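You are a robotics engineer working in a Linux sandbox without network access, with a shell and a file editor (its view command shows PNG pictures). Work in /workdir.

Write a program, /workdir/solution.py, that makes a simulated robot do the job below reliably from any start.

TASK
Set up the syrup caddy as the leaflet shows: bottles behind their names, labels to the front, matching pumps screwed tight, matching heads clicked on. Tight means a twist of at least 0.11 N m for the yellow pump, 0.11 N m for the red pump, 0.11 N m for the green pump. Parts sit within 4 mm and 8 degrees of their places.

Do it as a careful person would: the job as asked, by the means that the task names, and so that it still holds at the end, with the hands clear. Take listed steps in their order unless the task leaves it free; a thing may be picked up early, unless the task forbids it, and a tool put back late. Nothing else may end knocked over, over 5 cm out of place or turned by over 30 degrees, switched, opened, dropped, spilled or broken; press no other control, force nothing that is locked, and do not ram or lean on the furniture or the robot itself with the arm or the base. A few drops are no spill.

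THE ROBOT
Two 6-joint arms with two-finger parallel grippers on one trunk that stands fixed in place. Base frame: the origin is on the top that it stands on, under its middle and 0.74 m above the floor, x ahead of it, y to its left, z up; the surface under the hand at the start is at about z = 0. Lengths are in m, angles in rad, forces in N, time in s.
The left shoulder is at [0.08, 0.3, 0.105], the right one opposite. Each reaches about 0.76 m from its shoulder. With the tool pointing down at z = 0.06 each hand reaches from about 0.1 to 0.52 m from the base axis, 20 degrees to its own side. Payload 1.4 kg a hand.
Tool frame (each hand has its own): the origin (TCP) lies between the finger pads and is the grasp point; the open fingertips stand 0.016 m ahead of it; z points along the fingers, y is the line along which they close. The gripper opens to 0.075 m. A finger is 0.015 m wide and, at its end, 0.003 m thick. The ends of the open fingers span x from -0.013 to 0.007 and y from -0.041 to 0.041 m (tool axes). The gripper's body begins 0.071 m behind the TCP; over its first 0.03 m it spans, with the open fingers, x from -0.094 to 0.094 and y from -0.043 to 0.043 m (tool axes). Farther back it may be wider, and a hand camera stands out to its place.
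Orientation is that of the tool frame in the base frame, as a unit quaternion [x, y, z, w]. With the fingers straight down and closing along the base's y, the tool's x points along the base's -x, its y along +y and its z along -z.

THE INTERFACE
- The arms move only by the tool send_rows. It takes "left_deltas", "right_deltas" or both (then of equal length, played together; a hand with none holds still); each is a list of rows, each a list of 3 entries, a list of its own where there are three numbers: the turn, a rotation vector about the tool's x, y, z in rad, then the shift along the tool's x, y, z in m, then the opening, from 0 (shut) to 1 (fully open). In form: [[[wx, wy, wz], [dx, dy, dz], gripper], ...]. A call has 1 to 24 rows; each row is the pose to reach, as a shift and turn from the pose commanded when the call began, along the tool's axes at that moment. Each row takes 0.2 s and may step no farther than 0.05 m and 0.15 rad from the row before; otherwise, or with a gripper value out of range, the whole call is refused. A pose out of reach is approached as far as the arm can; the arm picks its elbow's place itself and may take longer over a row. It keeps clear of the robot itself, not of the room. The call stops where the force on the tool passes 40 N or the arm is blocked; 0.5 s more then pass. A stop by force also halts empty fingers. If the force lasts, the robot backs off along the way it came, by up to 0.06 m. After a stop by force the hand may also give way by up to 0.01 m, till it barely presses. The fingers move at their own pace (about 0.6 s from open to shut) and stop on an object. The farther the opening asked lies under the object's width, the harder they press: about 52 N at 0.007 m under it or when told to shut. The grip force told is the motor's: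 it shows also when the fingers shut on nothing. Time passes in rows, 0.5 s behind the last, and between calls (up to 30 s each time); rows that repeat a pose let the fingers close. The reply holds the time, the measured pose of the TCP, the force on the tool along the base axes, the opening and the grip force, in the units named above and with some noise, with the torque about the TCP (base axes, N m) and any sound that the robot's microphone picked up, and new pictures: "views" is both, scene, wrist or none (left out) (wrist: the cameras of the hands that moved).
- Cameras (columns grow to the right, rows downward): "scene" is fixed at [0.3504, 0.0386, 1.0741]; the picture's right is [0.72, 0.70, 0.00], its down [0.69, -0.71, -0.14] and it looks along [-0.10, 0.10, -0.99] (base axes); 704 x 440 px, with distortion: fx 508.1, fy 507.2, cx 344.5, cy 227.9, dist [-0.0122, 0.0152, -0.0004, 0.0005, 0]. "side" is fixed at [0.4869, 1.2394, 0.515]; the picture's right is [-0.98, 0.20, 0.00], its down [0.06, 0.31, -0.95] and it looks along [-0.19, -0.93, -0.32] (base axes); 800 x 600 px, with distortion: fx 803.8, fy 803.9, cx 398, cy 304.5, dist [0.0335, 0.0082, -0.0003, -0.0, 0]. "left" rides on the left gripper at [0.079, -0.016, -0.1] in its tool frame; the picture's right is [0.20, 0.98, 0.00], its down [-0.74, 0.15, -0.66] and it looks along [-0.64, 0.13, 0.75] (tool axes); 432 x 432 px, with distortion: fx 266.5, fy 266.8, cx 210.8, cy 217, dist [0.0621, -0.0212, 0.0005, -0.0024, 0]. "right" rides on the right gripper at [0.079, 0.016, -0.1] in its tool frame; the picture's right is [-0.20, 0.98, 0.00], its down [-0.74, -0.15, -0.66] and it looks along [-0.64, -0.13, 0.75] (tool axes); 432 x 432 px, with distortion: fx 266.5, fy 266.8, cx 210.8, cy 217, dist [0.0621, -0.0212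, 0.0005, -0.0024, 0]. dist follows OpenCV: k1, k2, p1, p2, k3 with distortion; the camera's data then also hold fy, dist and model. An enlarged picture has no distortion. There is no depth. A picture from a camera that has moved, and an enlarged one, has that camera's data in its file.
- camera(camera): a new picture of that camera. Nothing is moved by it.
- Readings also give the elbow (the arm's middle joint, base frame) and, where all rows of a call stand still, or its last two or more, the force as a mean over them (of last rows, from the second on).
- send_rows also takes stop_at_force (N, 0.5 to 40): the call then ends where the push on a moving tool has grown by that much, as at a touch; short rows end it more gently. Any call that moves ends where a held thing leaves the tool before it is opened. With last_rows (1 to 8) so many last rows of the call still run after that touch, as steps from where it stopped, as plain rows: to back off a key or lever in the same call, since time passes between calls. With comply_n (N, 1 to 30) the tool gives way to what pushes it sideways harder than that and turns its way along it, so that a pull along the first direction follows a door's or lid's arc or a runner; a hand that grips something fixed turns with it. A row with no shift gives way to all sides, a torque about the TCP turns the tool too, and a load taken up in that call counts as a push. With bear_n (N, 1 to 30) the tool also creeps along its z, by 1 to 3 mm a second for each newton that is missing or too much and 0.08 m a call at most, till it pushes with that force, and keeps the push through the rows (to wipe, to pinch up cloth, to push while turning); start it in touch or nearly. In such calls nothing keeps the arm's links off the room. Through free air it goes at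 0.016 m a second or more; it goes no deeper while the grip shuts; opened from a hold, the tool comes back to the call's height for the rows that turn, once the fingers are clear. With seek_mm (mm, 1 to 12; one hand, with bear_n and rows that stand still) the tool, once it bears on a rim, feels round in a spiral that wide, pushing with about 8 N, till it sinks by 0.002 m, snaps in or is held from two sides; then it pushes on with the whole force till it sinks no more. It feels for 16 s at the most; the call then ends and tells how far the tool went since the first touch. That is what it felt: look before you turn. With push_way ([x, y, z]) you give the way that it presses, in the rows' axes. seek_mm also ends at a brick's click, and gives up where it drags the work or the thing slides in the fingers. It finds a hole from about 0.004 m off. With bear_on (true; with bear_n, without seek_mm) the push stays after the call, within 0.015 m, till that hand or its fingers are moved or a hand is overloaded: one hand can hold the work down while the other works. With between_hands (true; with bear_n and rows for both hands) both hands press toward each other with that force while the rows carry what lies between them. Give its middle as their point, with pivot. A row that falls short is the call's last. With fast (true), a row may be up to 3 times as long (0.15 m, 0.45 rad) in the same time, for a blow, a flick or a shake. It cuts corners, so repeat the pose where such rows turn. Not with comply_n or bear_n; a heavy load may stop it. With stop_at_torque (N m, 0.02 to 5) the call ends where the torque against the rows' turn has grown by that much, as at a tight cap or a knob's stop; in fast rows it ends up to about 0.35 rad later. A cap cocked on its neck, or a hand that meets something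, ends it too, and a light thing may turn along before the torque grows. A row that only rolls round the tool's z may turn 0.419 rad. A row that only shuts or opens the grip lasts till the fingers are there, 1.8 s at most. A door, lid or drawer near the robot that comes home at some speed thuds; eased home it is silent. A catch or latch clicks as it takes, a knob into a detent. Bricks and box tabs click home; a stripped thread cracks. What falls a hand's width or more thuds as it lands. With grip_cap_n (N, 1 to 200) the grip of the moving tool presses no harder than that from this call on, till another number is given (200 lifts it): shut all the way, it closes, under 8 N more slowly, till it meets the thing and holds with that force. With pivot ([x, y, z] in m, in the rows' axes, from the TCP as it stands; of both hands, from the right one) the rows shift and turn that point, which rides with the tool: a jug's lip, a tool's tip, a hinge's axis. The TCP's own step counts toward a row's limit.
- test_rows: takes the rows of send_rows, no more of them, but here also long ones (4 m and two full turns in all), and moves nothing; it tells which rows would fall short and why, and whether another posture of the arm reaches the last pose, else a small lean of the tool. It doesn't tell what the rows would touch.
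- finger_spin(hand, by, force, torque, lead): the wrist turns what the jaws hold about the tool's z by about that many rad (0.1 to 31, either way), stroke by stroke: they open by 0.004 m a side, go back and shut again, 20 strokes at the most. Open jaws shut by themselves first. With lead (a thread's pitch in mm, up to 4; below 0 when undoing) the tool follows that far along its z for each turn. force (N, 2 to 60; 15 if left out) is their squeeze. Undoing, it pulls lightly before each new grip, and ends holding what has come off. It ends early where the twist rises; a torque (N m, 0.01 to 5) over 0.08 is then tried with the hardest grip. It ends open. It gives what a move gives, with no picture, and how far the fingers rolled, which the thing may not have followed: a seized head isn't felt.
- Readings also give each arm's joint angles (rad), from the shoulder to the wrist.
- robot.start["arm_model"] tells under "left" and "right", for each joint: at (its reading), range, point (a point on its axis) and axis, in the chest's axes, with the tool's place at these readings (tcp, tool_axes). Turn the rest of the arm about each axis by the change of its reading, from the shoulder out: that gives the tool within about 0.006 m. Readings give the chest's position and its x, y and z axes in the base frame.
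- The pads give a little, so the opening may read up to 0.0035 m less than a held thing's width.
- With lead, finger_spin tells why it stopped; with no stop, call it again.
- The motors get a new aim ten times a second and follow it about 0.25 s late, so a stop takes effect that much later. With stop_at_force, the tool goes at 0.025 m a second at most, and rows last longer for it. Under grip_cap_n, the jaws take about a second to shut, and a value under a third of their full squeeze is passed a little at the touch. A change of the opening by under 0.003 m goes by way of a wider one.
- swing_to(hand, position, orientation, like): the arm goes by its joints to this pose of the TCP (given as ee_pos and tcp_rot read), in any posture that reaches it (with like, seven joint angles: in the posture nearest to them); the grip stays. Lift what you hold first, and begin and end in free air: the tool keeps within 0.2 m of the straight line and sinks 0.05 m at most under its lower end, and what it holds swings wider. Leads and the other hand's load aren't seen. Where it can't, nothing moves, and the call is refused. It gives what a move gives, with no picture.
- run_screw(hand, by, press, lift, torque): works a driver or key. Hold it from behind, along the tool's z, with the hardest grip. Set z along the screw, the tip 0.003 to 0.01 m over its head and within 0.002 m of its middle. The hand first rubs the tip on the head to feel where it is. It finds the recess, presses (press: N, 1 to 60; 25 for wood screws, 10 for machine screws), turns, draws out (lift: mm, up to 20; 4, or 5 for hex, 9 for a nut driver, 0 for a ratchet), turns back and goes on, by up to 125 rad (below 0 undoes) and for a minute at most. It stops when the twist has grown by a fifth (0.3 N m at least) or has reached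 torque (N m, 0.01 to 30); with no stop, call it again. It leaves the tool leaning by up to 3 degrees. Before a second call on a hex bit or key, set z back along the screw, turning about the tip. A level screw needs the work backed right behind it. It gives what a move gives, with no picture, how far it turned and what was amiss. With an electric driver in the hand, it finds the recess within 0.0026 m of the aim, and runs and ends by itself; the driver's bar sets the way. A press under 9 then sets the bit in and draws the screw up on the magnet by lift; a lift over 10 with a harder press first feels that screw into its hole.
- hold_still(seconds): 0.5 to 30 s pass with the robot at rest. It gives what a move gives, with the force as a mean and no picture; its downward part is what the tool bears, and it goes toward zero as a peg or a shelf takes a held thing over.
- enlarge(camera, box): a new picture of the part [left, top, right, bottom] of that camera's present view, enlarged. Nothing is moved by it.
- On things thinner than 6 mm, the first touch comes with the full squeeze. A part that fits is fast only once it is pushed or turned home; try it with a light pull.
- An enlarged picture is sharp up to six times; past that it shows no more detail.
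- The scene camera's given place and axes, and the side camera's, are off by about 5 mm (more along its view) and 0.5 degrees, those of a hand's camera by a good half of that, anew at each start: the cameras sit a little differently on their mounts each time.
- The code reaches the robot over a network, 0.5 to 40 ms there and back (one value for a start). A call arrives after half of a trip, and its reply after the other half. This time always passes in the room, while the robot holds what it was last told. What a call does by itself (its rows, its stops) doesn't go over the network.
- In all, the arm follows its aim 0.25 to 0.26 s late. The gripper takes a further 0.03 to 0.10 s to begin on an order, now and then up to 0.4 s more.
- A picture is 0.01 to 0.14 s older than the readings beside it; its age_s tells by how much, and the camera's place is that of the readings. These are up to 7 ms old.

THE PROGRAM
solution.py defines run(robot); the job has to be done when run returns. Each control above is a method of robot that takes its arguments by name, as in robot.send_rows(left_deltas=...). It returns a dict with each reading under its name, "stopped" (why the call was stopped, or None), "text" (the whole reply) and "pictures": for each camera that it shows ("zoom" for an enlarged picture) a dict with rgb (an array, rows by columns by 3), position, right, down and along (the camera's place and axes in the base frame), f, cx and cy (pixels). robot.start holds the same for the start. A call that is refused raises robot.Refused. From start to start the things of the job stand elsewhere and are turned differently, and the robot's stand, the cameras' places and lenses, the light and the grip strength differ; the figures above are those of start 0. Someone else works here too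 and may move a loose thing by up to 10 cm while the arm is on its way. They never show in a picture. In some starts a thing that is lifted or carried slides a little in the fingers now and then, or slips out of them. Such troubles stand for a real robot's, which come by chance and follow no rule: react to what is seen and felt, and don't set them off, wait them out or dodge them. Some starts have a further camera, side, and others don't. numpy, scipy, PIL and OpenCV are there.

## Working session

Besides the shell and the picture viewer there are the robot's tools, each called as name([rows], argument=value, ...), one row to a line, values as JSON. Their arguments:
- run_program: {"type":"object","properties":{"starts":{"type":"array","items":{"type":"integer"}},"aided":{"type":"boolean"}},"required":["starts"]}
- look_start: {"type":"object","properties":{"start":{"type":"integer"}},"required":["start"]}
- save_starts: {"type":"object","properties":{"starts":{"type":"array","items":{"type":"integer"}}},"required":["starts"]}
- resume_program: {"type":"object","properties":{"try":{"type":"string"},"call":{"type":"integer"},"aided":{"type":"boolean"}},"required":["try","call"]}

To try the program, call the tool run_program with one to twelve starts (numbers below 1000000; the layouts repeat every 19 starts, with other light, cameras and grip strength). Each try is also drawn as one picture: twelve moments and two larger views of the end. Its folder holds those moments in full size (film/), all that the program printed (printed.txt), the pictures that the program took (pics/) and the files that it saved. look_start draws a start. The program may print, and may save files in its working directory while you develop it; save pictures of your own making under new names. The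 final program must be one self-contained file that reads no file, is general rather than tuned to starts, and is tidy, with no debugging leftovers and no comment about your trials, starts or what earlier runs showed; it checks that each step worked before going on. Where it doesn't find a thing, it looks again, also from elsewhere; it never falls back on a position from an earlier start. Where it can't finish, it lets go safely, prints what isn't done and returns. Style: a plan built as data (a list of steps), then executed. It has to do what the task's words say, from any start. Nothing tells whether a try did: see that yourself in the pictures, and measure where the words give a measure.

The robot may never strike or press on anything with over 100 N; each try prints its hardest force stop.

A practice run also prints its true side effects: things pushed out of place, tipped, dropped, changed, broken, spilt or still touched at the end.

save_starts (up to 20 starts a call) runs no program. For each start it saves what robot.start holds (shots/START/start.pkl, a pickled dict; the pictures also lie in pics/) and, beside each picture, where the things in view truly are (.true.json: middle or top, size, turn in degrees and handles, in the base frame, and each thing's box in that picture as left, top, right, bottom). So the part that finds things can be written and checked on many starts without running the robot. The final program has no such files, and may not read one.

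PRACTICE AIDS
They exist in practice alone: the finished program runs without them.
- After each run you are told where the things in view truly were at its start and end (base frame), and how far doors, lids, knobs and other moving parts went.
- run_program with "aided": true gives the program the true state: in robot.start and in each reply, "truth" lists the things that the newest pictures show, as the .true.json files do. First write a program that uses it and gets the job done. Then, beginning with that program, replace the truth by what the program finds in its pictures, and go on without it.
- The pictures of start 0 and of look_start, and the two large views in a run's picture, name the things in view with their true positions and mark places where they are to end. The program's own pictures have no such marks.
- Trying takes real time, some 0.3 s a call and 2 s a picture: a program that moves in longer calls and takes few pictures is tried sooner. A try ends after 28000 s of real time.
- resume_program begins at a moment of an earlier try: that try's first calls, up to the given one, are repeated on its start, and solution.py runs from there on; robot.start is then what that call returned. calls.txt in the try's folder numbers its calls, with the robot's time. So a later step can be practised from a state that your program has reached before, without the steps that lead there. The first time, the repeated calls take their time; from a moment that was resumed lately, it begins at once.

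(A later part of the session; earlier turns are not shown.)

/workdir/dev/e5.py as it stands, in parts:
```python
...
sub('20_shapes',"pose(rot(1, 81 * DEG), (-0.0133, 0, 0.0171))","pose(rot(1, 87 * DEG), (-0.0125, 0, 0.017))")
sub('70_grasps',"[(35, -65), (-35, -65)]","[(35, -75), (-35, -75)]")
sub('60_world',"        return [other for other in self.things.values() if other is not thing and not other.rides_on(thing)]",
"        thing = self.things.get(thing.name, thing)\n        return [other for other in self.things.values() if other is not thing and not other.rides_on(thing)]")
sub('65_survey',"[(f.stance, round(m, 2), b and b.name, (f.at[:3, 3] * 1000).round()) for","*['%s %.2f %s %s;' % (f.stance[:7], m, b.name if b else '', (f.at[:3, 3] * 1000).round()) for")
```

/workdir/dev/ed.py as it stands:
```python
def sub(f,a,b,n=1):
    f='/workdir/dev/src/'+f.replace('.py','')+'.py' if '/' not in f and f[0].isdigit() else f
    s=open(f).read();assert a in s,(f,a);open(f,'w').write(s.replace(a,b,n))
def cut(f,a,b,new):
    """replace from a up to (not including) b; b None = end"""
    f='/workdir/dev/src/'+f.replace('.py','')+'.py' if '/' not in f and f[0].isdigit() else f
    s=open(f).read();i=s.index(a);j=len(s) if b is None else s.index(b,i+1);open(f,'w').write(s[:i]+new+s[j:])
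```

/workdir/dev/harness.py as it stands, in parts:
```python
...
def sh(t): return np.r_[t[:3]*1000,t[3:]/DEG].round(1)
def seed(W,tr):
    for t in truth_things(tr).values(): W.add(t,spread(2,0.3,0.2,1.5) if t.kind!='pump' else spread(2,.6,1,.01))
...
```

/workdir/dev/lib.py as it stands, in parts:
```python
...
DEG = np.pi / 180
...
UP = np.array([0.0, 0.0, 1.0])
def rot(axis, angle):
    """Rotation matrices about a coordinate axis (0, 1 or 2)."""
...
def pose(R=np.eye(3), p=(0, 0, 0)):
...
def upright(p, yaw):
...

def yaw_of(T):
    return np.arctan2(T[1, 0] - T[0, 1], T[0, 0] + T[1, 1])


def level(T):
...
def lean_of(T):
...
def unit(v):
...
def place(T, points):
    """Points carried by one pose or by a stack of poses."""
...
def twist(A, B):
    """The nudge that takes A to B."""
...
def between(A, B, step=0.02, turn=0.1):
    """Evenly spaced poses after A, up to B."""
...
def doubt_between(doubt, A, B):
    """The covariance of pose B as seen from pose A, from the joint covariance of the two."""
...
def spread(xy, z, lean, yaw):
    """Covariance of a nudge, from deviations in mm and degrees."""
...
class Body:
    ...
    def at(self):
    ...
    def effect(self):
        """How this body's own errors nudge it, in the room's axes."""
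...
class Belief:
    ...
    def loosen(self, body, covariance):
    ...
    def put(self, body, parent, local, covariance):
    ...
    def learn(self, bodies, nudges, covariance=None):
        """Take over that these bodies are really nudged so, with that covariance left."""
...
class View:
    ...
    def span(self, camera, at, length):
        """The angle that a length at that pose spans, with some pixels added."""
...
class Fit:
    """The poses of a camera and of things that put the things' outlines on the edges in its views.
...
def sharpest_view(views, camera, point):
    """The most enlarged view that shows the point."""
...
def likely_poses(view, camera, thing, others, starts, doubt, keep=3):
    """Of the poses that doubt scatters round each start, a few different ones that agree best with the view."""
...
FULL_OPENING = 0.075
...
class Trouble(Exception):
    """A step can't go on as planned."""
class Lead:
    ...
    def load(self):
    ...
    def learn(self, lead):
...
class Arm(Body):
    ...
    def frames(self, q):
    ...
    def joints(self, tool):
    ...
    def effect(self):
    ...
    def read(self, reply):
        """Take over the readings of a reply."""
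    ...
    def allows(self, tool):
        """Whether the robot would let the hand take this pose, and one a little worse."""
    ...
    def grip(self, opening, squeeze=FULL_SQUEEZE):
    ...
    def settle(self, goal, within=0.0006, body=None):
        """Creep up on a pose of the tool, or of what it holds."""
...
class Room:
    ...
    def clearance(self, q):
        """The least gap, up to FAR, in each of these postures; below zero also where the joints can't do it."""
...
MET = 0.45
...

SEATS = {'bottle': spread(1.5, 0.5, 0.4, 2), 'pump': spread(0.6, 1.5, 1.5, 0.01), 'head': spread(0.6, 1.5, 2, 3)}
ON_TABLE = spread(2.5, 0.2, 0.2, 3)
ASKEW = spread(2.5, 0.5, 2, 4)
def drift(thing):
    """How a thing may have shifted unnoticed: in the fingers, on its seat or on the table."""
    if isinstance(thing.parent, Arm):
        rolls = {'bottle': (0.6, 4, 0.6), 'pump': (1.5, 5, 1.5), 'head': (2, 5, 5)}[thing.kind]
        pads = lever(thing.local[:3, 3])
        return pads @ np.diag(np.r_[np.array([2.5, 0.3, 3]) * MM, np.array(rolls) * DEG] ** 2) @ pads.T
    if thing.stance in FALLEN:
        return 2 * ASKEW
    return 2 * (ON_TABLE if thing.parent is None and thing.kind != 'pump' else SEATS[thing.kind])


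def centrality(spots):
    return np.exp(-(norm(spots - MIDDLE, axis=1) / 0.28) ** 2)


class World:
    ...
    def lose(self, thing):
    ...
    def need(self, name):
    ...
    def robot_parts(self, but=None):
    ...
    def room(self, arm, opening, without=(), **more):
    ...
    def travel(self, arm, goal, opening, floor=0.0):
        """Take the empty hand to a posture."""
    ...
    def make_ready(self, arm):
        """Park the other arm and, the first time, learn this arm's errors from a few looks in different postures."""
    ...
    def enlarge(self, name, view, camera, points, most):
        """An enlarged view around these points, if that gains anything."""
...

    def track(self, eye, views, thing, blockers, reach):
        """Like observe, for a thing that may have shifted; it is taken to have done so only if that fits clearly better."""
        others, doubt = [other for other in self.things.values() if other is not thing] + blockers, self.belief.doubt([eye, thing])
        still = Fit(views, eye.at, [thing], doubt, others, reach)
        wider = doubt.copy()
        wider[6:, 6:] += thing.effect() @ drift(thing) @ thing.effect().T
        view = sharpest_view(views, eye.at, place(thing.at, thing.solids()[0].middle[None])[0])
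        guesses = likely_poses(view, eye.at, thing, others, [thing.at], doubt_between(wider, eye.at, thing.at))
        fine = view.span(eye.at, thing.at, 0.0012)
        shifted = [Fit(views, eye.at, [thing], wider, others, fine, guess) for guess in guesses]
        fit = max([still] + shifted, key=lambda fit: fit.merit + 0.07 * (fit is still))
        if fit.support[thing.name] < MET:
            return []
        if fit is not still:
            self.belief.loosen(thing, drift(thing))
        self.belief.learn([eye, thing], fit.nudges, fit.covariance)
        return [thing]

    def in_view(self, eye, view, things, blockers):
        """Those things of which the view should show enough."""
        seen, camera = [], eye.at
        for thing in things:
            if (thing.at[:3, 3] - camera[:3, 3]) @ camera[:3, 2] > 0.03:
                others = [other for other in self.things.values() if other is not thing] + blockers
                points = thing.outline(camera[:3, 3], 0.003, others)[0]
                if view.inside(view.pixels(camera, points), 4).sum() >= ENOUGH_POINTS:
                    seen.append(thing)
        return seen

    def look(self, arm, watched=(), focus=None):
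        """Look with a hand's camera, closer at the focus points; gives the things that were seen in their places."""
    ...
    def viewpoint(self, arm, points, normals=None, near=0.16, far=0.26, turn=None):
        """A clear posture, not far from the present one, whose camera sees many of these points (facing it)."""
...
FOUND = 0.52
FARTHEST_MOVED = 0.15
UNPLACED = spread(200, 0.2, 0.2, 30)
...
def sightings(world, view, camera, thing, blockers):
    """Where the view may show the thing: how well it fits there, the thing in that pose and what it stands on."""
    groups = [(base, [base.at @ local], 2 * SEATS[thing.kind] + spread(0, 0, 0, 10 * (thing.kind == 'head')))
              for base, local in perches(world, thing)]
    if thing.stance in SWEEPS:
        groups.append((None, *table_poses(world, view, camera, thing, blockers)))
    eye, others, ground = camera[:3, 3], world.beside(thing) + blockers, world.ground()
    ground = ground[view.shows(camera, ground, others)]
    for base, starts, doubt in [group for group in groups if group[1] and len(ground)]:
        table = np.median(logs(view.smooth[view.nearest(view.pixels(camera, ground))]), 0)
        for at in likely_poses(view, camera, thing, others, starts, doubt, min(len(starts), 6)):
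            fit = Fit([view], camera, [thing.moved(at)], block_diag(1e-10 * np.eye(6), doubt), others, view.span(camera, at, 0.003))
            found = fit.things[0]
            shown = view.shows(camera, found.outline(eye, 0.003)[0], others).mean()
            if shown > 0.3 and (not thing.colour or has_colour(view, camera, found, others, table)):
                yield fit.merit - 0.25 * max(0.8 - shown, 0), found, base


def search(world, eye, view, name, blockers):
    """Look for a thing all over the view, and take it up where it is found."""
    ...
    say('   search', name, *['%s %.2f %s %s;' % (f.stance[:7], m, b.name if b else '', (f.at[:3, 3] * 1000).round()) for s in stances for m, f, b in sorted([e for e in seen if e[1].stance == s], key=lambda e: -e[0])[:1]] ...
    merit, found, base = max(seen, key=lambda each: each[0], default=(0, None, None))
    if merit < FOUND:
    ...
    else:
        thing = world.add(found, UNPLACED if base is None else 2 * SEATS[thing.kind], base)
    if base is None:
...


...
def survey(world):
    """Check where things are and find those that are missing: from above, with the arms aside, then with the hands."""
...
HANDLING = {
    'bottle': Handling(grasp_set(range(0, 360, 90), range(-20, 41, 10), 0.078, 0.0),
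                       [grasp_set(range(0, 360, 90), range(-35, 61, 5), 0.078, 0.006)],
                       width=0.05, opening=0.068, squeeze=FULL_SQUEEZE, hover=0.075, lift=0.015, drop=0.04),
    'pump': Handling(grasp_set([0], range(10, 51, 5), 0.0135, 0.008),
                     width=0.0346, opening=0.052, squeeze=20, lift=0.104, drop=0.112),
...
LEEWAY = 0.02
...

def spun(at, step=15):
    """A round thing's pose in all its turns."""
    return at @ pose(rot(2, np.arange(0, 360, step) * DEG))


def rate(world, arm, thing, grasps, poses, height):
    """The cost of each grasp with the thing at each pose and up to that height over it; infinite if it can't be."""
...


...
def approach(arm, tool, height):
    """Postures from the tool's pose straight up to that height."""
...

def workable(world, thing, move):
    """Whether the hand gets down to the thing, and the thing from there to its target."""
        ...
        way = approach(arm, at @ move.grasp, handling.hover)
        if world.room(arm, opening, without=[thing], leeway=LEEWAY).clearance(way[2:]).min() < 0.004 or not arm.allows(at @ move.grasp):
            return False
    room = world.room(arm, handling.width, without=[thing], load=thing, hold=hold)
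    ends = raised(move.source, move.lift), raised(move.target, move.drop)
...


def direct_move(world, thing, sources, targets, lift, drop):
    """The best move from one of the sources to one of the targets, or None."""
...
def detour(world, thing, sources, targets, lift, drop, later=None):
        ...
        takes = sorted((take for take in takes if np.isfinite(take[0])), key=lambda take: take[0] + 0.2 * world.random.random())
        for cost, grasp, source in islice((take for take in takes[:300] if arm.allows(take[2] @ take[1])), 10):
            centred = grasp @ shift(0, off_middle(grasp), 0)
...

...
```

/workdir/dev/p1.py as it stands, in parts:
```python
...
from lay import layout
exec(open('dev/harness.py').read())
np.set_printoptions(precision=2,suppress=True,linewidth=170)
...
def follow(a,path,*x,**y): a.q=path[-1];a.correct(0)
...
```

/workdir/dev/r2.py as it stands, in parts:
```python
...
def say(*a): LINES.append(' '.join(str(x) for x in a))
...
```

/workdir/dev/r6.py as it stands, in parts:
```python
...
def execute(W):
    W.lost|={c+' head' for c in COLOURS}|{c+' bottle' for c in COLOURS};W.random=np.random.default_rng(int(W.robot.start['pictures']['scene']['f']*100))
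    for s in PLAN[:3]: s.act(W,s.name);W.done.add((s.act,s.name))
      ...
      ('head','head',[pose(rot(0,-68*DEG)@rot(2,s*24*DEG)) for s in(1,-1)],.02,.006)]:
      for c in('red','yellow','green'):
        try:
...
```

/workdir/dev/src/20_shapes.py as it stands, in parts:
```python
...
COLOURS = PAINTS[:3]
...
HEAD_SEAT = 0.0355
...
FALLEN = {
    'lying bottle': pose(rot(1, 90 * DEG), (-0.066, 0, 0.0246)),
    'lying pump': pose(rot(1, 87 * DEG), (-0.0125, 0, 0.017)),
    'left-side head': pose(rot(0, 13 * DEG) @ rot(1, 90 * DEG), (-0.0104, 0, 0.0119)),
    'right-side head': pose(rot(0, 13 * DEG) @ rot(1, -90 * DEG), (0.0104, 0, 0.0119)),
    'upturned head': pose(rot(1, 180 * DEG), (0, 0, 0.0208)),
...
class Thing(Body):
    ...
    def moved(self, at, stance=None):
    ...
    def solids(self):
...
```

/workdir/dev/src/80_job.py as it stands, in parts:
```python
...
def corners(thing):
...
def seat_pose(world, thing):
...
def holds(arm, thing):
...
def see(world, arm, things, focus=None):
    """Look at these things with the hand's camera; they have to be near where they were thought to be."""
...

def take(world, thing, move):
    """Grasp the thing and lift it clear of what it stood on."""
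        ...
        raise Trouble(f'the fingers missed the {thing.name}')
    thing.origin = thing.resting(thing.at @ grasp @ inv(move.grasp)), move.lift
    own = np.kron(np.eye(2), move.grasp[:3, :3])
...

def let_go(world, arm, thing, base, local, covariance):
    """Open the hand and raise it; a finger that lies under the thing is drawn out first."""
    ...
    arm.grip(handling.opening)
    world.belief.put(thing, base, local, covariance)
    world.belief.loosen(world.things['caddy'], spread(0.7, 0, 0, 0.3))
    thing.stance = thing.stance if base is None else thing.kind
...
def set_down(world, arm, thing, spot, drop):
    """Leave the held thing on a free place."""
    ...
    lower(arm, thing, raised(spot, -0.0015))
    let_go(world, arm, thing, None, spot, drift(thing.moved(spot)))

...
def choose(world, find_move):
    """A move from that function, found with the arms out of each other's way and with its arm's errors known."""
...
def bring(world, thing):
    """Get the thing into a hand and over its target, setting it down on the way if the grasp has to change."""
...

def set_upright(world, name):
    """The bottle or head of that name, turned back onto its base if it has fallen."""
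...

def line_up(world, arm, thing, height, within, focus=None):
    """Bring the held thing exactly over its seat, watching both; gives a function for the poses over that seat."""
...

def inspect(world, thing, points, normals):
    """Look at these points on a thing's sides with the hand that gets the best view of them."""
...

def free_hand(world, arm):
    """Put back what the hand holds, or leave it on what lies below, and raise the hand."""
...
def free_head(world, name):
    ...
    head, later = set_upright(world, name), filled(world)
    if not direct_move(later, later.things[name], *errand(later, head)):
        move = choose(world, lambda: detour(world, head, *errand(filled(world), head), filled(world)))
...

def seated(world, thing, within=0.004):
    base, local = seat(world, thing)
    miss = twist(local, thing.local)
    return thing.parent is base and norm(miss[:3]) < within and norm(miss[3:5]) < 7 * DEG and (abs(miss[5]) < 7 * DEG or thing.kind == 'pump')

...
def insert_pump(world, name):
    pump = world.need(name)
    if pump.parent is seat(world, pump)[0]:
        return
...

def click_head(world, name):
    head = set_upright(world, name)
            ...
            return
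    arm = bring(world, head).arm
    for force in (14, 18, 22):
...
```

```bash
cd /workdir/dev; cat > e6.py <<'E'
from ed import *
# seats by what the thing rests on
cut('60_world',"SEATS = {","ON_TABLE =","""# How surely a thing sits in its place on each kind of thing, and on the table.
SEATS = {'caddy': spread(1.5, 0.5, 0.4, 2), 'stand': spread(0.8, 0.3, 1.5, 0.01), 'bottle': spread(0.6, 1.5, 1.5, 0.01),
         'pump': spread(0.6, 1.5, 2, 3)}
""")
cut('60_world',"    if thing.stance in FALLEN:\n        return 2 * ASKEW","\n\ndef centrality","""    if thing.parent is not None:
        return 2 * SEATS[thing.parent.kind]
    return 2 * (ASKEW if thing.stance in FALLEN or thing.kind == 'pump' else ON_TABLE)
""")
sub('65_survey',"2 * SEATS[thing.kind] + spread","2 * SEATS[base.kind] + spread")
sub('65_survey',"2 * SEATS[thing.kind], base","2 * SEATS[base.kind], base")
sub('65_survey',"    merit, found, base = max(seen, key=lambda each: each[0], default=(0, None, None))",
"    merit, found, base = max(seen, key=lambda each: each[0] + STANCE_ODDS.get(each[1].stance, 0), default=(0, None, None))")
sub('65_survey',"FARTHEST_MOVED = ","STANCE_ODDS = {'bottle': 0.06, 'head': 0.06, 'upturned head': 0.1}\nFARTHEST_MOVED = ")
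sub('80_job',"def let_go(world, arm, thing, base, local, covariance):","def let_go(world, arm, thing, base, local):")
sub('80_job',"    world.belief.put(thing, base, local, covariance)\n","    world.belief.put(thing, base, local, 2 * ON_TABLE if base is None else SEATS[base.kind])\n")
sub('80_job',"None, spot, drift(thing.moved(spot)))","None, spot)")
for k in('bottle','pump','head'): sub('80_job',", SEATS['%s'])"%k,")")
# a head may have turned any way about its own axis
cut('60_world',"    def track(","    def in_view",'''    def track(self, eye, views, thing, blockers, reach):
        """Like observe, for a thing that may have shifted; it is taken to have done so only if that fits clearly better."""
        others, doubt = [other for other in self.things.values() if other is not thing] + blockers, self.belief.doubt([eye, thing])
        view = sharpest_view(views, eye.at, place(thing.at, thing.solids()[0].middle[None])[0])
        wider = doubt + block_diag(np.zeros((6, 6)), thing.effect() @ drift(thing) @ thing.effect().T)

        def shifted(starts):
            guesses = likely_poses(view, eye.at, thing, others, starts, doubt_between(wider, eye.at, thing.at))
            nearest = [min(starts, key=lambda start: norm(twist(start, guess))) for guess in guesses]
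            return [(Fit(views, eye.at, [thing.moved(start)], wider, others, view.span(eye.at, start, 0.0012), guess), start)
                    for start, guess in zip(nearest, guesses)]

        still = Fit(views, eye.at, [thing], doubt, others, reach)
        fit, start = max([(still, thing.at)] + shifted([thing.at]), key=lambda each: each[0].merit + 0.07 * (each[0] is still))
        if thing.stance == 'head' and fit.merit < 0.88:
            best = fit
            fit, start = max([(best, start)] + shifted(spun(thing.at, 20)), key=lambda each: each[0].merit + 0.1 * (each[0] is best))
        if fit.support[thing.name] < MET:
            return []
        if fit is not still:
            thing.local = thing.local @ inv(thing.at) @ start
            self.belief.loosen(thing, drift(thing))
        self.belief.learn([eye, thing], fit.nudges, fit.covariance)
        return [thing]

''')
cut('70_grasps','def spun(','def rate','')
sub('10_geom','def yaw_of(','''def spun(at, step=15):
    """A pose in all its turns about its own z, so many degrees apart."""
    return at @ pose(rot(2, np.arange(0, 360, step) * DEG))


def yaw_of(''')
# ask about the whole way down
sub('70_grasps',"""        if world.room(arm, opening, without=[thing], leeway=LEEWAY).clearance(way[2:]).min() < 0.004 or not arm.allows(at @ move.grasp):
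            return False
""","""        if world.room(arm, opening, without=[thing], leeway=LEEWAY).clearance(way[2:]).min() < 0.004 or not allowed(arm, at @ move.grasp):
            return False
""")
sub('70_grasps','def workable(','''def allowed(arm, tool):
    """Whether the robot would let the hand come down to that pose."""
    return all(arm.allows(arm.frames(q)[-1]) for q in approach(arm, tool, 0.04)[::5])


def workable(''')
sub('70_grasps',"arm.allows(take[2] @ take[1])","allowed(arm, take[2] @ take[1])")
cut('80_job','def set_upright(','def line_up','''def make_sure(world, thing):
    """Look from near how a thing rests that was lost and has been found again."""
    arm = aim_at(world, corners(thing)[::8] + 0.01 * UP)
    world.look(arm)
    view = world.view(arm.hand)
    view = [view, *world.enlarge(arm.hand, view, arm.camera.at, np.vstack([corners(thing) + way for way in 0.03 * np.eye(3) - 0.015]), 2)][-1]
    search(world, arm.camera, view, thing.name, world.robot_parts(arm) + [arm.fingers])
    world.lost.discard(thing.name)


def ready_to_take(world, name):
    """The thing of that name; a bottle or a head that has fallen is first turned back onto its base."""
    for _ in range(4):
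        thing = world.need(name)
        if name in world.lost and thing.parent is None:
            make_sure(world, thing)
        if not HANDLING[thing.stance].tips:
            return thing
        move = bring(world, thing)
        set_down(world, move.arm, thing, move.target, move.drop)
        world.lose(thing)
        survey(world)
    raise Trouble(f'the {name} does not stay upright')


''')
cut('80_job','def inspect(','def free_hand','''def aim_at(world, points, normals=None):
    """Bring a hand to where its camera sees these points well; gives that arm."""
    for arm in sorted(world.arms, key=lambda arm: norm(points.mean(0) - arm.home[:3, 3])):
        for far in (0.26, 0.36, 0.36):
            posture = world.viewpoint(arm, points, normals, far=far)
            if posture is not None:
                world.make_ready(arm)
                world.travel(arm, posture, FULL_OPENING)
                return arm
    raise Trouble('no hand gets a view')


def inspect(world, thing, points, normals):
    """Look at these points on a thing's sides."""
    see(world, aim_at(world, points, normals), [thing])


''')
import re
p='/workdir/dev/src/80_job.py';s=open(p).read().replace('set_upright(','ready_to_take(');open(p,'w').write(s)
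sub('80_job',"    pump = world.need(name)\n    if pump.parent","    pump = ready_to_take(world, name)\n    if pump.parent")
sub('80_job',"    if not direct_move(later,","    if head.parent is None and not direct_move(later,")
cut('80_job','def click_head','    arm = bring(world, head)','''def turn_head(world, head):
    """Turn a head that has clicked on askew until its spout points to the front."""
    handling, goal = HANDLING['head'], seat_pose(world, head)
    move = choose(world, lambda: direct_move(world, head, level(head.at)[None], goal[None], 0.03, 0.03))
    if not move:
        raise Trouble(f'no hand can turn the {head.name}')
    arm = move.arm
    close_in(world, head, move)
    ends = [upright(head.at[:3, 3], yaw_of(at)) for at in (head.at, goal)]
    try:
        arm.follow(arm.joints(between(*ends, turn=0.03) @ inv(ends[0]) @ arm.at), 0.006, False, stop_at_torque=0.1)
    finally:
        let_go(world, arm, head, *seat(world, head))
    see(world, arm, [head])


def click_head(world, name):
    head = ready_to_take(world, name)
    pump = seat(world, head)[0]
    if head.parent is pump:
        around = place(head.at, np.array([[0.013, 0, 0], [0, 0.013, 0], [-0.013, 0, 0], [0, -0.013, 0]]))
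        inspect(world, head, around, unit(around - head.at[:3, 3]))
        if head.local[2, 3] < HEAD_SEAT + 0.004:
            if not seated(world, head):
                turn_head(world, head)
            return check_seated(world, head)
''')
cut('80_job','def take(','    thing.origin =','''def close_in(world, thing, move):
    """Come down on the thing, watching it, and shut the fingers on it; gives the grasp aimed at."""
    arm, handling = move.arm, HANDLING[thing.stance]
    world.make_ready(arm)
    grasp = inv(thing.at) @ move.source @ move.grasp
    world.travel(arm, approach(arm, thing.at @ grasp, handling.hover)[-1], move.opening)
    see(world, arm, [thing])
    way_down = approach(arm, thing.at @ grasp, handling.hover)[::-1]
    if world.room(arm, move.opening, without=[thing], leeway=LEEWAY).clearance(way_down[:-2]).min() < 0.001:
        raise Trouble(f'the hand does not get down to the {thing.name}')
    arm.follow(way_down[:-2], 0.02)
    see(world, arm, [thing])
    arm.settle(thing.at @ grasp, 0.0012)
    between_pads = twist(np.eye(4), inv(arm.at) @ thing.at @ grasp) * [1, 0, 1, 0, 1, 0]
    arm.grip(handling.width - 0.009, handling.squeeze)
    if not holds(arm, thing):
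        raise Trouble(f'the fingers missed the {thing.name}')
    return grasp, between_pads


def take(world, thing, move):
    """Grasp the thing and lift it clear of what it stood on."""
    arm = move.arm
    grasp, between_pads = close_in(world, thing, move)
''')
sub('80_job',"gives the grasp aimed at.","gives the grasp aimed at and the hand's miss of it.")
sub('80_job',"def seated(world, thing, within=0.004):","def seated(world, thing):")
sub('80_job',"norm(miss[:3]) < within and norm","norm(miss[:3]) < 0.004 and norm")
sub('harness.py' if 0 else '/workdir/dev/harness.py',"def seed(W,tr):","def seed(W,tr):")
E
python3 e6.py; python3 build.py; grep -n "nearest_arm" src/*.py; cat > r7.py <<'E'
_seat=seat;ASK=[True]
def seat(world,thing):
    b,l=_seat(world,thing)
    return (b,l@pose(rot(2,25*DEG))) if thing.name=='yellow head' and ASK[0] else (b,l)
_cs=check_seated
def check_seated(world,thing):
    if thing.name=='yellow head': ASK[0]=False
    _cs(world,thing)
E
python3 - <<'E'
s=open('/workdir/dev/r6.py').read()
s=s.replace("W.lost|={c+' head' for c in COLOURS}|{c+' bottle' for c in COLOURS};","").replace("for c in('red','yellow','green'):","for c in('green','red'):")
open('/workdir/dev/r6.py','w').write(s)
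E
python3 build.py log.py harness.py r2.py r6.py r7.py; python3 p1.py 0 6
```

```text
src/60_world.py:86:    def nearest_arm(self, thing):
src/80_job.py:300:    world.make_ready(world.nearest_arm(caddy))
 0  [y l-7/3.7(b6)] | | l0/210 l0/210 l0/210 | l14/2.1(b20) l40/2.9 r40/4.7(b0) 11s
 6  [y r40/5.5(b-3)] | | l0/210 l0/210 l0/210 | l20/2.0 l14/1.8 l20/1.4 9s
```

run_program(starts=[101,45,39], aided=true)

```text
start 101: the program ran to its end; ended at 1427 s after 1301 calls; force stops 0; side effects: none; picture: runs/029_start101/film.png
truly, at the start (base frame, m): small vanilla bottle middle [0.378, 0.469, 0.062], turned 34.0 degrees; small cherry bottle middle [0.445, 0.194, 0.062], turned -154.0 degrees; small mint bottle middle [0.473, 0.304, 0.062], turned 44.0 degrees; yellow pump middle [0.278, 0.043, 0.089], turned -153.0 degrees; yellow pump head middle [0.132, 0.237, 0.011], turned -172.0 degrees; red pump middle [0.388, 0.099, 0.089], turned -153.0 degrees; red pump head middle [0.117, 0.089, 0.011], turned -122.0 degrees; green pump middle [0.333, 0.071, 0.089], turned -153.0 degrees; green pump head middle [0.189, -0.04, 0.011], turned -147.0 degrees; syrup caddy middle [0.279, 0.251, 0.018], turned -135.0 degrees; pump stand middle [0.333, 0.071, 0.056], turned -153.0 degrees; syrup leaflet middle [0.495, -0.065, 0.133], turned -139.0 degrees
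truly, at the end (base frame, m): small vanilla bottle middle [0.343, 0.315, 0.071], turned -138.0 degrees; small cherry bottle middle [0.279, 0.251, 0.071], turned -135.0 degrees; small mint bottle middle [0.216, 0.187, 0.071], turned -137.0 degrees; yellow pump middle [0.343, 0.315, 0.096], turned -105.0 degrees; yellow pump head middle [0.334, 0.323, 0.165], turned -135.0 degrees; red pump middle [0.279, 0.251, 0.096], turned -136.0 degrees; red pump head middle [0.271, 0.259, 0.165], turned -135.0 degrees; green pump middle [0.216, 0.187, 0.096], turned -164.0 degrees; green pump head middle [0.207, 0.196, 0.165], turned -136.0 degrees; syrup leaflet middle [0.495, -0.065, 0.133], turned -139.0 degrees; pump stand middle [0.334, 0.071, 0.056], turned -153.0 degrees; syrup caddy middle [0.279, 0.251, 0.018], turned -135.0 degrees
Could not get the yellow head within reach: the fingers missed the yellow head. 372
Could not stand the green bottle behind its name: the left arm was stopped: stopped in row 24 (left hand): the held thing left the tool; the commanded pose is now the measured one. 749
Could not stand the green bottle behind its name: the green bottle does not sit right. 805
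Could not screw the green pump tight: no hand can turn the green pump. 1078
Could not click the yellow head on: the yellow head does not sit right. 1185
Could not click the green head on: the hand does not get down to the green head. 1229
The caddy is set up.

start 45: the program ran to its end; ended at 1670 s after 1000 calls; force stops 0; side effects: none; picture: runs/029_start45/film.png
truly, at the start (base frame, m): small vanilla bottle middle [0.467, 0.38, 0.062], turned 96.0 degrees; small cherry bottle middle [0.4, 0.028, 0.062], turned -152.0 degrees; small mint bottle middle [0.487, 0.075, 0.062], turned -134.0 degrees; yellow pump middle [0.22, -0.125, 0.089], turned -128.0 degrees; yellow pump head middle [0.201, -0.001, 0.011], turned -49.0 degrees; red pump middle [0.296, -0.027, 0.089], turned -128.0 degrees; red pump head middle [0.146, 0.082, 0.011], turned -140.0 degrees; green pump middle [0.258, -0.076, 0.089], turned -128.0 degrees; green pump head middle [0.092, -0.1, 0.011], turned -159.0 degrees; syrup caddy middle [0.315, 0.145, 0.018], turned -135.0 degrees; pump stand middle [0.258, -0.076, 0.056], turned -128.0 degrees; syrup leaflet middle [0.534, -0.106, 0.133], turned -138.0 degrees
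truly, at the end (base frame, m): small vanilla bottle middle [0.378, 0.209, 0.071], turned -138.0 degrees; small cherry bottle middle [0.315, 0.145, 0.071], turned -138.0 degrees; small mint bottle middle [0.251, 0.08, 0.071], turned -135.0 degrees; yellow pump middle [0.378, 0.209, 0.096], turned -79.0 degrees; yellow pump head middle [0.37, 0.217, 0.165], turned -135.0 degrees; red pump middle [0.315, 0.145, 0.096], turned -108.0 degrees; red pump head middle [0.306, 0.153, 0.165], turned -135.0 degrees; green pump middle [0.144, 0.232, 0.015], turned -120.0 degrees; green pump head middle [0.361, 0.375, 0.011], turned 15.0 degrees; syrup leaflet middle [0.534, -0.106, 0.133], turned -138.0 degrees; pump stand middle [0.258, -0.076, 0.056], turned -128.0 degrees
Could not get the yellow head within reach: there is no clear way for the yellow head. 307
Could not get the red head within reach: the green pump has not been found. 375
Could not stand the green bottle behind its name: the green bottle is not where it was thought to be. 565
Could not put the green pump into its bottle: no hand can take the green pump to its place. 844
Could not put the green pump into its bottle: no hand can take the green pump to its place. 853
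Could not put the green pump into its bottle: no hand can take the green pump to its place. 862
Could not put the green pump into its bottle: no hand can take the green pump to its place. 871
Could not put the green pump into its bottle: no hand can take the green pump to its place. 880
Could not click the yellow head on: the yellow head does not sit right. 924
Not done: put the green pump into its bottle; screw the green pump tight; click the green head on.

start 39: the program ran to its end; ended at 1431 s after 863 calls; force stops 0; side effects: none; picture: runs/029_start39/film.png
truly, at the start (base frame, m): small vanilla bottle middle [0.118, -0.078, 0.062], turned -7.0 degrees; small cherry bottle middle [0.279, -0.014, 0.062], turned 17.0 degrees; small mint bottle middle [0.129, 0.062, 0.062], turned 86.0 degrees; yellow pump middle [0.583, -0.22, 0.089], turned -28.0 degrees; yellow pump head middle [0.41, -0.309, 0.011], turned -41.0 degrees; red pump middle [0.474, -0.161, 0.089], turned -28.0 degrees; red pump head middle [0.34, -0.372, 0.011], turned -14.0 degrees; green pump middle [0.528, -0.19, 0.089], turned -28.0 degrees; green pump head middle [0.44, -0.454, 0.011], turned -2.0 degrees; pump stand middle [0.528, -0.19, 0.056], turned -28.0 degrees; syrup caddy middle [0.279, -0.18, 0.018], turned -45.0 degrees; syrup leaflet middle [0.562, 0.076, 0.133], turned -45.0 degrees
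truly, at the end (base frame, m): small vanilla bottle middle [0.216, -0.117, 0.071], turned -48.0 degrees; small cherry bottle middle [0.28, -0.18, 0.071], turned -47.0 degrees; small mint bottle middle [0.343, -0.244, 0.071], turned -47.0 degrees; yellow pump middle [0.216, -0.117, 0.096], turned 2.0 degrees; yellow pump head middle [0.207, -0.125, 0.165], turned -45.0 degrees; red pump middle [0.28, -0.18, 0.096], turned -17.0 degrees; red pump head middle [0.271, -0.189, 0.165], turned -45.0 degrees; green pump middle [0.343, -0.244, 0.096], turned -43.0 degrees; green pump head middle [0.335, -0.253, 0.165], turned -45.0 degrees; syrup leaflet middle [0.562, 0.076, 0.133], turned -45.0 degrees
Could not stand the green bottle behind its name: the left arm was stopped: stopped in row 9 (left hand): the held thing left the tool; the commanded pose is now the measured one. 321
Could not screw the yellow pump tight: the right arm fell short of a pose. 511
Could not click the yellow head on: the yellow head does not sit right. 763
The caddy is set up.
```

```bash
cd /workdir/runs; for s in 101 45 39; do echo == $s; grep -E "TROUBLE|TOPPLE|search [rgy]|SCEN" 029_start$s/say.txt | cut -c1-170 | grep -v "no hand can take" | tail -n +10; done
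```

```text
== 101
TOPPLED green bottle [0.24 0.32 0.03] 48
 search green bottle bottle 0.22 [220 339 0]; lying b 0.65 [244 324 24];
TOPPLED green pump [0.18 -0.19 0.02] 97
 search green pump
 search green pump lying p 0.78 [176 -193 16];
TOPPLE TROUBLE the green head is not where it was thought to be
 search green head head 0.99 [98 -59 -0]; left-si 0.52 [108 -53 12]; right-s 0.47 [91 -71 12]; upturne 0.73 [98 -58 21];
SCENARIO READY 145
TROUBLE the fingers missed the yellow head
 search green head head 0.96 [99 -59 -0]; left-si 0.49 [53 -36 12]; right-s 0.47 [90 -67 12]; upturne 0.64 [98 -59 21];
 search green bottle bottle 0.23 [207 374 0]; lying b 0.53 [242 319 25];
 search green bottle bottle 0.67 [167 -53 -0]; lying b 0.32 [167 -38 25];
 search green bottle bottle 0.72 [166 -52 -0]; lying b 0.50 [186 -73 25];
TROUBLE the left arm was stopped: stopped in row 24 (left hand): the held thing left the tool; the commanded pose is now the measured one
 search green bottle bottle 0.67 [195 52 -0]; lying b 0.33 [146 20 25];
 search green bottle bottle 0.36 [173 -73 -0];
TROUBLE the green bottle does not sit right
 search green pump lying p 0.82 [173 -198 17];
TROUBLE no hand can turn the green pump
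TROUBLE the yellow head does not sit right
TROUBLE the hand does not get down to the green head
== 45
TOPPLED green bottle [0.25 0.24 0.03] 45
 search green bottle bottle 0.58 [247 302 -0]; lying b 0.82 [246 240 24];
TOPPLED green pump [0.16 0.21 0.02] 82
 search green pump
 search green pump
 search green pump
 search green pump
 search green pump
 search green pump lying p 0.47 [9 -311 17];
 search green pump
 search green pump
 search green pump
 search green pump
 search green pump lying p 0.49 [167 223 17];
TOPPLED green head [0.35 0.35 0.02] 179
 search green pump
 search green head head 0.51 [381 359 -0]; left-si 0.99 [380 348 12]; right-s 0.66 [379 368 12]; upturne 0.46 [379 359 21];
 search green pump
 search green pump
 search green pump
 search green pump
 search green pump
 search green pump
 search green pump
 search green pump
 search green pump lying p 0.56 [181 215 17];
SCENARIO READY 231
TROUBLE there is no clear way for the yellow head
 search green pump
 search green pump
 search green pump
 search green pump
 search green pump
 search green pump
 search green pump
 search green pump
 search green pump
 search green pump
 search green pump
TROUBLE the green pump has not been found
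 search green pump
 search green pump
 search green pump
 search green pump lying p 0.69 [173 215 17];
 search green head head 0.28 [376 354 0]; left-si 0.85 [379 347 12]; right-s 0.55 [377 366 12]; upturne 0.40 [378 356 21];
 search green head head 0.99 [369 385 -0]; left-si 0.58 [358 384 12]; right-s 0.54 [379 390 12]; upturne 0.75 [369 385 21];
 search green head head 0.99 [369 383 -0]; left-si 0.51 [374 379 11]; right-s 0.52 [374 379 12]; upturne 0.71 [368 384 20];
 search green bottle bottle 0.39 [237 308 -0]; lying b 0.85 [249 243 25];
TROUBLE the green bottle is not where it was thought to be
 search green bottle bottle 0.49 [324 320 0]; lying b 0.76 [330 255 25];
 search green bottle lying b 0.58 [328 256 25];
 search green bottle bottle 0.73 [297 286 0]; lying b 0.52 [277 291 24];
 search green bottle bottle 0.71 [298 285 0]; lying b 0.50 [265 297 25];
 search green pump lying p 0.87 [172 218 17];
TROUBLE the yellow head does not sit right
== 39
TOPPLED green bottle [0.24 0.26 0.03] 66
 search green bottle bottle 0.23 [216 199 -0]; lying b 0.56 [194 179 25];
TOPPLED green pump [0.25 -0.31 0.02] 95
 search green pump
 search green pump
 search green pump
 search green pump
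 search green pump lying p 0.85 [256 -306 17];
TOPPLE TROUBLE the right arm was stopped: stopped in row 11 (right hand): the held thing left the tool; the commanded pose is now the measured one
 search green head head 0.91 [534 -406 -0]; left-si 0.60 [541 -399 12]; right-s 0.57 [534 -416 12]; upturne 0.93 [533 -406 21];
SCENARIO READY 156
 search green head head 0.66 [538 -405 0]; left-si 0.41 [541 -399 12]; right-s 0.46 [533 -395 12]; upturne 0.84 [535 -405 21];
 search green head head 0.51 [114 117 -0]; left-si 0.95 [123 121 12]; right-s 0.63 [103 116 12]; upturne 0.51 [114 117 21];
 search green head head 0.46 [114 119 -0]; left-si 0.86 [125 121 12]; right-s 0.59 [125 121 12]; upturne 0.38 [114 121 21];
 search green head head 0.99 [334 37 0]; left-si 0.68 [323 40 12]; right-s 0.51 [328 27 12]; upturne 0.68 [334 36 21];
 search green head head 0.98 [335 38 0]; left-si 0.47 [323 38 12]; right-s 0.55 [340 32 12]; upturne 0.66 [334 39 21];
 search green bottle lying b 0.74 [238 260 25];
TROUBLE the left arm was stopped: stopped in row 9 (left hand): the held thing left the tool; the commanded pose is now the measured one
 search green bottle bottle 0.30 [233 154 -0]; lying b 0.80 [248 201 24];
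 search green bottle bottle 0.19 [236 151 0]; lying b 0.54 [250 202 24];
 search green bottle bottle 0.69 [334 -56 -0];
 search green bottle lying b 0.33 [304 3 24];
TROUBLE the right arm fell short of a pose
 search green pump lying p 0.71 [255 -307 17];
TROUBLE the yellow head does not sit right
```

```bash
cd /workdir/runs; f(){ grep -v label $1/say.txt | grep -B$3 -A$4 "$2" | cut -c1-210; echo; }; f 029_start101 "fingers missed" 3 12; f 029_start101 "no hand can turn" 4 3; f 029_start101 "does not get down" 2 5;  f 029_start101 "green bottle does not sit" 4 0; f 029_start39 "fell short" 4 4; cd ../dev; python3 fs2.py 029 | cut -c1-300
```

```text
STEP get the yellow head within reach 145
 #363 [2.2 -1.8 -1.8] c60 rh94 gb88 f91 | yh[0.97 0.96] d[0.7 2.2 0.4 0 0.1 -0.8] e[-2.9 4.6 0.1 -0.4]
 #366 [-0 0 -0.1] c28 gb100 f97 | yh[0.70 0.84 0.84 0.68 0.69] d[-0.3 0.8 0 -0.1 0 2.1] e[-2.5 5.4 1.2 0.7]
TROUBLE the fingers missed the yellow head
 search leaflet leaflet 0.89 [429 11 0];
STEP get the red head within reach 385
STEP get the green head within reach 388
 #389 [1.2 -0.6 -0.3] s80 rh67 gp93 gh93 f97 | 
 search green head head 0.96 [99 -59 -0]; left-si 0.49 [53 -36 12]; right-s 0.47 [90 -67 12]; upturne 0.64 [98 -59 21];
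 #431 [1 -1.1 -1.2] c100 rh100 yh77 gb5 f64 | gh[0.97 0.97] d[-1 0.6 0 0.1 0.1 -0.1] e[-5.4 5.9 -0.1 -0.8]
 #434 [0.2 0.1 0.1] c100 rh100 yh100 f74 | gh[0.90 0.91 0.90] d[0.3 -0 -0 0.1 0.1 0 ] e[-5.1 5.9 -0.1 -0.8]
 #442 [-0.9 -0.4 0 ] c100 rh100 yh97 f68 | gh[0.94 0.94 0.94 0.94] d[-1.4 0 -0.8 1.1 -0.1 1.2] e[-4.8 5.9 0.5 -0.9]
 #446 [0.1 -2.2 -0.2] c47 s60 rp33 rh100 yh93 gb70 f84 | gh[0.14 0.97 0.97 0.83] d[2.2 0 0.7 2.7 4 5.9] e[-5.7 3.6 1 -0.2]
 #453 [0.2 -1.7 -0.7] c75 s59 yb40 rp31 rh100 yh97 gb40 f71 | gh[0.94 0.94 0.94] d[-0.6 0.8 0.2 0.1 -0 -0.6] e[-4.6 3.2 0.2 -0.6]
STEP get the yellow head within reach 454
 #596 [1.3 -0.7 -0.8] c49 rh98 gb100 f97 | yh[0.11 0.97 0.97] d[-1.3 -4.6 0.2 -0 0.1 5.6] e[-2.3 4.7 -0.1 -0.9]

 #1065 [-0.3 0.1 0.1] c48 rb17 yb58 rp100 yp91 yh99 f88 | gp[0.90 0.92 0.92 0.93] d[0.1 0 -0.1 -0.1 0.1 -0.1] e[-4.6 2.5 -1.3 -123.9]
 #1068 [-0.9 -0 -0.8] c60 rb34 yb64 rp99 yp94 yh81 gb84 f89 | gp[0.91 0.91 0.91 0.91] d[0.2 0 -0.2 -0.1 0.3 -0 ] e[-4.3 2.6 -0 -123.6]
 #1077 [0.1 0.1 -0.9] c72 rb21 yb72 rp100 yp100 yh45 gb60 f82 | gp[0.95 0.95 0.95 0.95] d[0.8 -0.1 -0.7 -0.1 0.5 -0 ] e[-5.1 1.9 -1.2 25.9]
STEP screw the green pump tight 1078
TROUBLE no hand can turn the green pump
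 search leaflet leaflet 0.90 [427 8 -0];
STEP screw the green pump tight 1090
 #1092 [0.1 -0.2 0.4] c89 s86 rb72 rp99 yh96 gb47 f86 | gp[0.82 0.88 0.88 0.89] d[0.1 0 0 0.1 -0.2 -0 ] e[-4.9 1.2 -1.1 25.9]

STEP click the green head on 1226
 #1228 [1.4 1.1 -0.2] s86 f98 | gh[0.61 0.97 0.97] d[0.1 -0.2 0.2 0.2 -0.1 -15.3] e[-5.9 1.9 0.1 0.2]
TROUBLE the hand does not get down to the green head
 search leaflet leaflet 0.89 [427 8 -0];
STEP click the yellow head on 1242
 #1244 [-0 0.2 -1.4] s70 yp95 f96 | yh[0.99 0.99 0.99 0.99] d[0.1 -0.1 0 -0.2 -0.1 0 ] e[-3.7 0.8 -0.1 -0.1]
 #1247 [-0.1 -0.1 -0.4] c99 s87 yb91 yp97 rh94 f97 | yh[0.90 0.92 0.92] d[0 0.1 0 0 0 0.1] e[-3.6 0.5 0 -0 ]
 #1250 [-0 -0.2 -0.2] c99 s73 yb88 rp85 yp95 rh93 f95 | yh[0.98 0.98 0.98 0.98] d[0 -0 0 0 0 0.1] e[-3.8 0.4 0.1 0.1]

 #786 [-0.9 -0 0.1] s96 f92 | gb[0.73 0.74 0.74 0.74] d[0 -0 -0.1 0 -0 0 ] e[-4.8 1.8 -0.6 -90.9] c[0.87 0.97 0.96 0.97] d[0.7 1 -0.1 0.1 -0.1 -0.2] e[-3.8 2.3 -0.9 -0.4]
 #792 [0.1 0.4 -0.2] s94 f97 | gb[0.74 0.74 0.74 0.74] d[-0 0 -0 -0 -0 0] e[-5.5 1.7 -0.7 -90.2] c[0.92 0.86 0.92 0.74] d[0 0 -0 -0 0 -0.1] e[-3.7 2.4 -0.9 -0.5]
 #795 [0.3 -0.1 0.1] s94 rb38 f92 | gb[0.74 0.76 0.77 0.76] d[0 -0 -0 0 -0 0] e[-5.4 2.5 -0.1 -90.5] c[0.92 0.93 0.93 0.93] d[-0.1 0.1 -0 -0 0 -0.1] e[-3.8 2.4 -1 -0.6]
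 #804 [-0.4 0.2 0 ] c91 s89 rb93 yb83 rp72 f99 | gb[0.87 0.91 0.85 0.90] d[-1.1 0 0.7 -0.2 -0.3 0.4] e[-4.4 2.4 -0.5 -90.3]
TROUBLE the green bottle does not sit right

 #475 [-0.3 0.2 0.3] c100 rb78 yb83 f98 | yp[0.90 0.90 0.90 0.90] d[0.2 0.5 -0.2 -0.2 -0 0 ] e[-3.5 0.3 1.2 8.3]
 stroke False False 209 112.4 1 None 0.04
 #486 [-0.3 0.1 0.2] c100 rb83 yb61 f98 | yp[0.90 0.90 0.91] d[0.2 0.3 0.1 -0.1 -0 0 ] e[-2.9 -0.6 1.5 -142.7]
 stroke True True 96 110.8 0 None 0.58
TROUBLE the right arm fell short of a pose
 search leaflet leaflet 0.92 [493 6 -0];
STEP put the red pump into its bottle 522
 #525 [0.3 -0.6 -1.1] s84 f96 | rp[0.88 0.89 0.89 0.89] d[-0.4 0.1 -0.2 0.1 -0 0 ] e[-3.4 -1.8 0.1 179.3]
 #528 [-0 -0.3 -0.7] s77 f89 | rp[0.84 0.84 0.84 0.85] d[-0.2 -0.1 -0.1 0 -0 0 ] e[-3.2 -1.8 0 179.3]

029_start39 509 right [ 221. -111.  140.] [53.  2. 98. 77. -1. 14.] [300. 418. 152. 137. 134. 189.] ["right hand out of reach, approached as far as the arm can: row 1 (row 1: the arm can't take that pose from this posture; short by 0.0 m and 0.087 rad)"]
```

```bash
cd /workdir/dev; cat tq.py; python3 tq.py 029 | cut -c1-260; python3 - <<'E'
import pickle,numpy as np
from lib import *
np.set_printoptions(precision=0,suppress=True)
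L=pickle.load(open('/workdir/runs/029_start101/log.pkl','rb'))
for i in list(range(366,374))+list(range(599,612)):
    n,k,r=L[i]
    if n=='send_rows':
        h=[x for x in k if x.endswith('deltas')][0][:-7];T=pose(Rotation.from_quat(r[h+'_tcp_rot']).as_matrix(),r[h+'_ee_pos'])
        print(i,h,T[:3,3]*1e3,'yaw',round((np.arctan2(T[1,1],T[0,1])-np.pi/2)/DEG+172),'lean',round(lean_of(-T)/DEG),round(r[h+'_opening']*1e3,1),r[h+'_force'],[(t['centre'],t['yaw'],t['tilt']) for t in L[i+1][2].get('truth',[]) if t['name']=='yellow pump head'])
E
```

```text
import sys,pickle,glob,numpy as np
sys.path.insert(0,'dev')
from scipy.spatial.transform import Rotation as R
for run in sys.argv[1:]:
    L=pickle.load(open(glob.glob(f'/workdir/runs/{run}*/log.pkl')[0],'rb'));print(run);s=''
    for i,(n,k,r) in enumerate(L):
        if 'stop_at_torque' in k:
            h='left' if 'left_deltas' in k else 'right';M=R.from_quat(r[h+'_tcp_rot']).as_matrix();P=R.from_quat(L[i-1][2][h+'_tcp_rot']).as_matrix()
            d=R.from_matrix(M@P.T).as_rotvec()[2]*57.3
            s+=' [%d %s%.2f %.0f° t%.0f T%.2f%s]'%(i,h[0],k['stop_at_torque'],d,np.degrees(np.arccos(-M[2,2])),r[h+'_wrist_torque'][2],' STOP' if r['stopped'] else '')
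    print(s)
029
 [886 l0.13 -144° t2 T0.05] [887 l0.13 -65° t2 T0.06] [898 l0.13 -144° t2 T0.05] [899 l0.13 -66° t2 T0.04] [909 l0.13 -144° t2 T0.01] [910 l0.13 -66° t1 T0.05] [918 l0.24 -2° t2 T0.06] [919 l0.24 -8° t2 T0.03] [920 l0.24 -8° t2 T0.02] [921 l0.24 -7° t2 T0.01] 
367 left [130. 219.  33.] yaw 158 lean 17 62.2 [1.6, -1.1, 7.1] [([0.129, 0.24, 0.009], -167.0, 26)]
368 left [131. 219.  33.] yaw 159 lean 17 62.2 [3.0, -0.1, 8.4] [([0.128, 0.24, 0.009], -167.0, 26)]
369 left [130. 219.  32.] yaw 158 lean 17 62.2 [2.4, -0.2, 11.1] [([0.128, 0.24, 0.009], -167.0, 27)]
370 left [129. 219.  32.] yaw 159 lean 17 62.2 [3.5, -0.7, 14.4] [([0.124, 0.238, 0.01], -165.0, 29)]
371 left [128. 232.  32.] yaw 157 lean 18 29.2 [3.4, 1.2, 11.8] [([0.125, 0.238, 0.009], -163.0, 27)]
372 left [127. 226.  30.] yaw 158 lean 18 47.4 [2.6, 1.1, 9.5] [([0.127, 0.233, 0.011], -164.0, 0)]
373 left [126. 223.  70.] yaw 158 lean 18 47.4 [-0.4, 0.7, -0.5] [([0.127, 0.233, 0.011], -164.0, 0)]
600 left [129. 216.  32.] yaw 161 lean 20 62.2 [1.5, -0.1, 5.0] [([0.124, 0.236, 0.009], -159.0, 27)]
601 left [129. 216.  31.] yaw 161 lean 20 62.2 [1.7, 0.0, 7.0] [([0.124, 0.236, 0.009], -159.0, 27)]
602 left [129. 215.  31.] yaw 160 lean 20 62.2 [2.5, 0.3, 8.3] [([0.124, 0.236, 0.009], -159.0, 27)]
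603 left [129. 215.  31.] yaw 161 lean 20 62.2 [2.6, 0.8, 7.4] [([0.11, 0.218, 0.01], -152.0, 23)]
604 left [122. 211.  32.] yaw 161 lean 21 24.1 [2.8, -0.5, 8.1] [([0.115, 0.211, 0.016], -151.0, 25)]
605 left [125. 206.  39.] yaw 161 lean 20 24.1 [0.3, 0.3, -1.8] [([0.115, 0.211, 0.016], -151.0, 25)]
608 left [282. 445.  48.] yaw -79 lean 25 24.1 [-0.6, -1.4, -0.8] [([0.278, 0.433, 0.03], -33.0, 19)]
609 left [282. 445.  48.] yaw -79 lean 25 24.1 [-1.0, -1.1, -0.2] [([0.278, 0.433, 0.03], -33.0, 19)]
```

```bash
cd /workdir/dev; cat > lab.py <<'E'
import sys,re,glob,pickle,numpy as np
rows=[]
for d in sorted(sum([glob.glob(f'/workdir/runs/{p}*') for p in sys.argv[1:]],[])):
    L=pickle.load(open(d+'/log.pkl','rb'));pend=[]
    for l in open(d+'/say.txt'):
        m=re.match(r' *label (\w+) bottle bottle \[(.*)\] (-?\d+)',l)
        if m: pend.append((m[1],np.array(m[2].split(),float),int(m[3])))
        m=re.match(r' *#(\d+)',l)
        if m:
            k=int(m[1]);tr=L[k][2].get('truth') or L[k-1][2].get('truth') or []
            for c,s,y in pend:
                t=[t for t in tr if dict(yellow='vanilla',red='cherry',green='mint')[c] in t['name']]
                if t:
                    f=round((t[0]['yaw']-y)/90)%4
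                    rows+=[(d[-12:],k,c,i==f,v) for i,v in enumerate(s) if v==v]
            pend=[]
for c in('yellow','red','green'):
    P=[r for r in rows if r[2]==c and r[3]];N=[r for r in rows if r[2]==c and not r[3]]
    print(c,len(P),np.percentile([r[4] for r in P],[0,2,10,50,90]).round(2),len(N),np.percentile([r[4] for r in N],[50,90,98,100]).round(2))
    print('  low',[(r[0][4:],r[1],float(r[4])) for r in sorted(P,key=lambda r:r[4])[:6]]);print('  high',[(r[0][4:],r[1],float(r[4])) for r in sorted(N,key=lambda r:-r[4])[:6]])
E
python3 lab.py 028 029
```

```text
yellow 56 [0.   0.3  0.4  0.67 0.94] 90 [-0.01  0.01  0.03  0.1 ]
  low [('_start82', 594, 0.0), ('_start39', 300, 0.3), ('_start39', 762, 0.32), ('_start38', 624, 0.36), ('_start39', 744, 0.38), ('_start39', 284, 0.4)]
  high [('_start82', 546, 0.1), ('_start45', 459, 0.04), ('_start82', 598, 0.03), ('_start39', 454, 0.03), ('_start38', 207, 0.02), ('start101', 88, 0.02)]
red 65 [0.01 0.12 0.4  0.64 1.02] 69 [-0.02  0.    0.02  0.05]
  low [('start101', 1213, 0.01), ('_start82', 900, 0.09), ('_start82', 964, 0.2), ('_start39', 618, 0.32), ('_start38', 608, 0.37), ('_start39', 744, 0.39)]
  high [('_start45', 940, 0.05), ('_start45', 108, 0.02), ('_start45', 119, 0.02), ('_start39', 270, 0.01), ('_start45', 206, 0.01), ('start101', 656, 0.0)]
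green 41 [0.07 0.1  0.27 0.53 0.65] 36 [0.   0.01 0.1  0.3 ]
  low [('start101', 764, 0.07), ('_start38', 242, 0.11), ('_start38', 553, 0.25), ('_start39', 618, 0.26), ('start101', 1289, 0.27), ('_start39', 801, 0.28)]
  high [('_start82', 1044, 0.3), ('_start39', 372, 0.02), ('_start39', 408, 0.02), ('_start38', 494, 0.01), ('_start38', 505, 0.01), ('_start82', 507, 0.01)]
```

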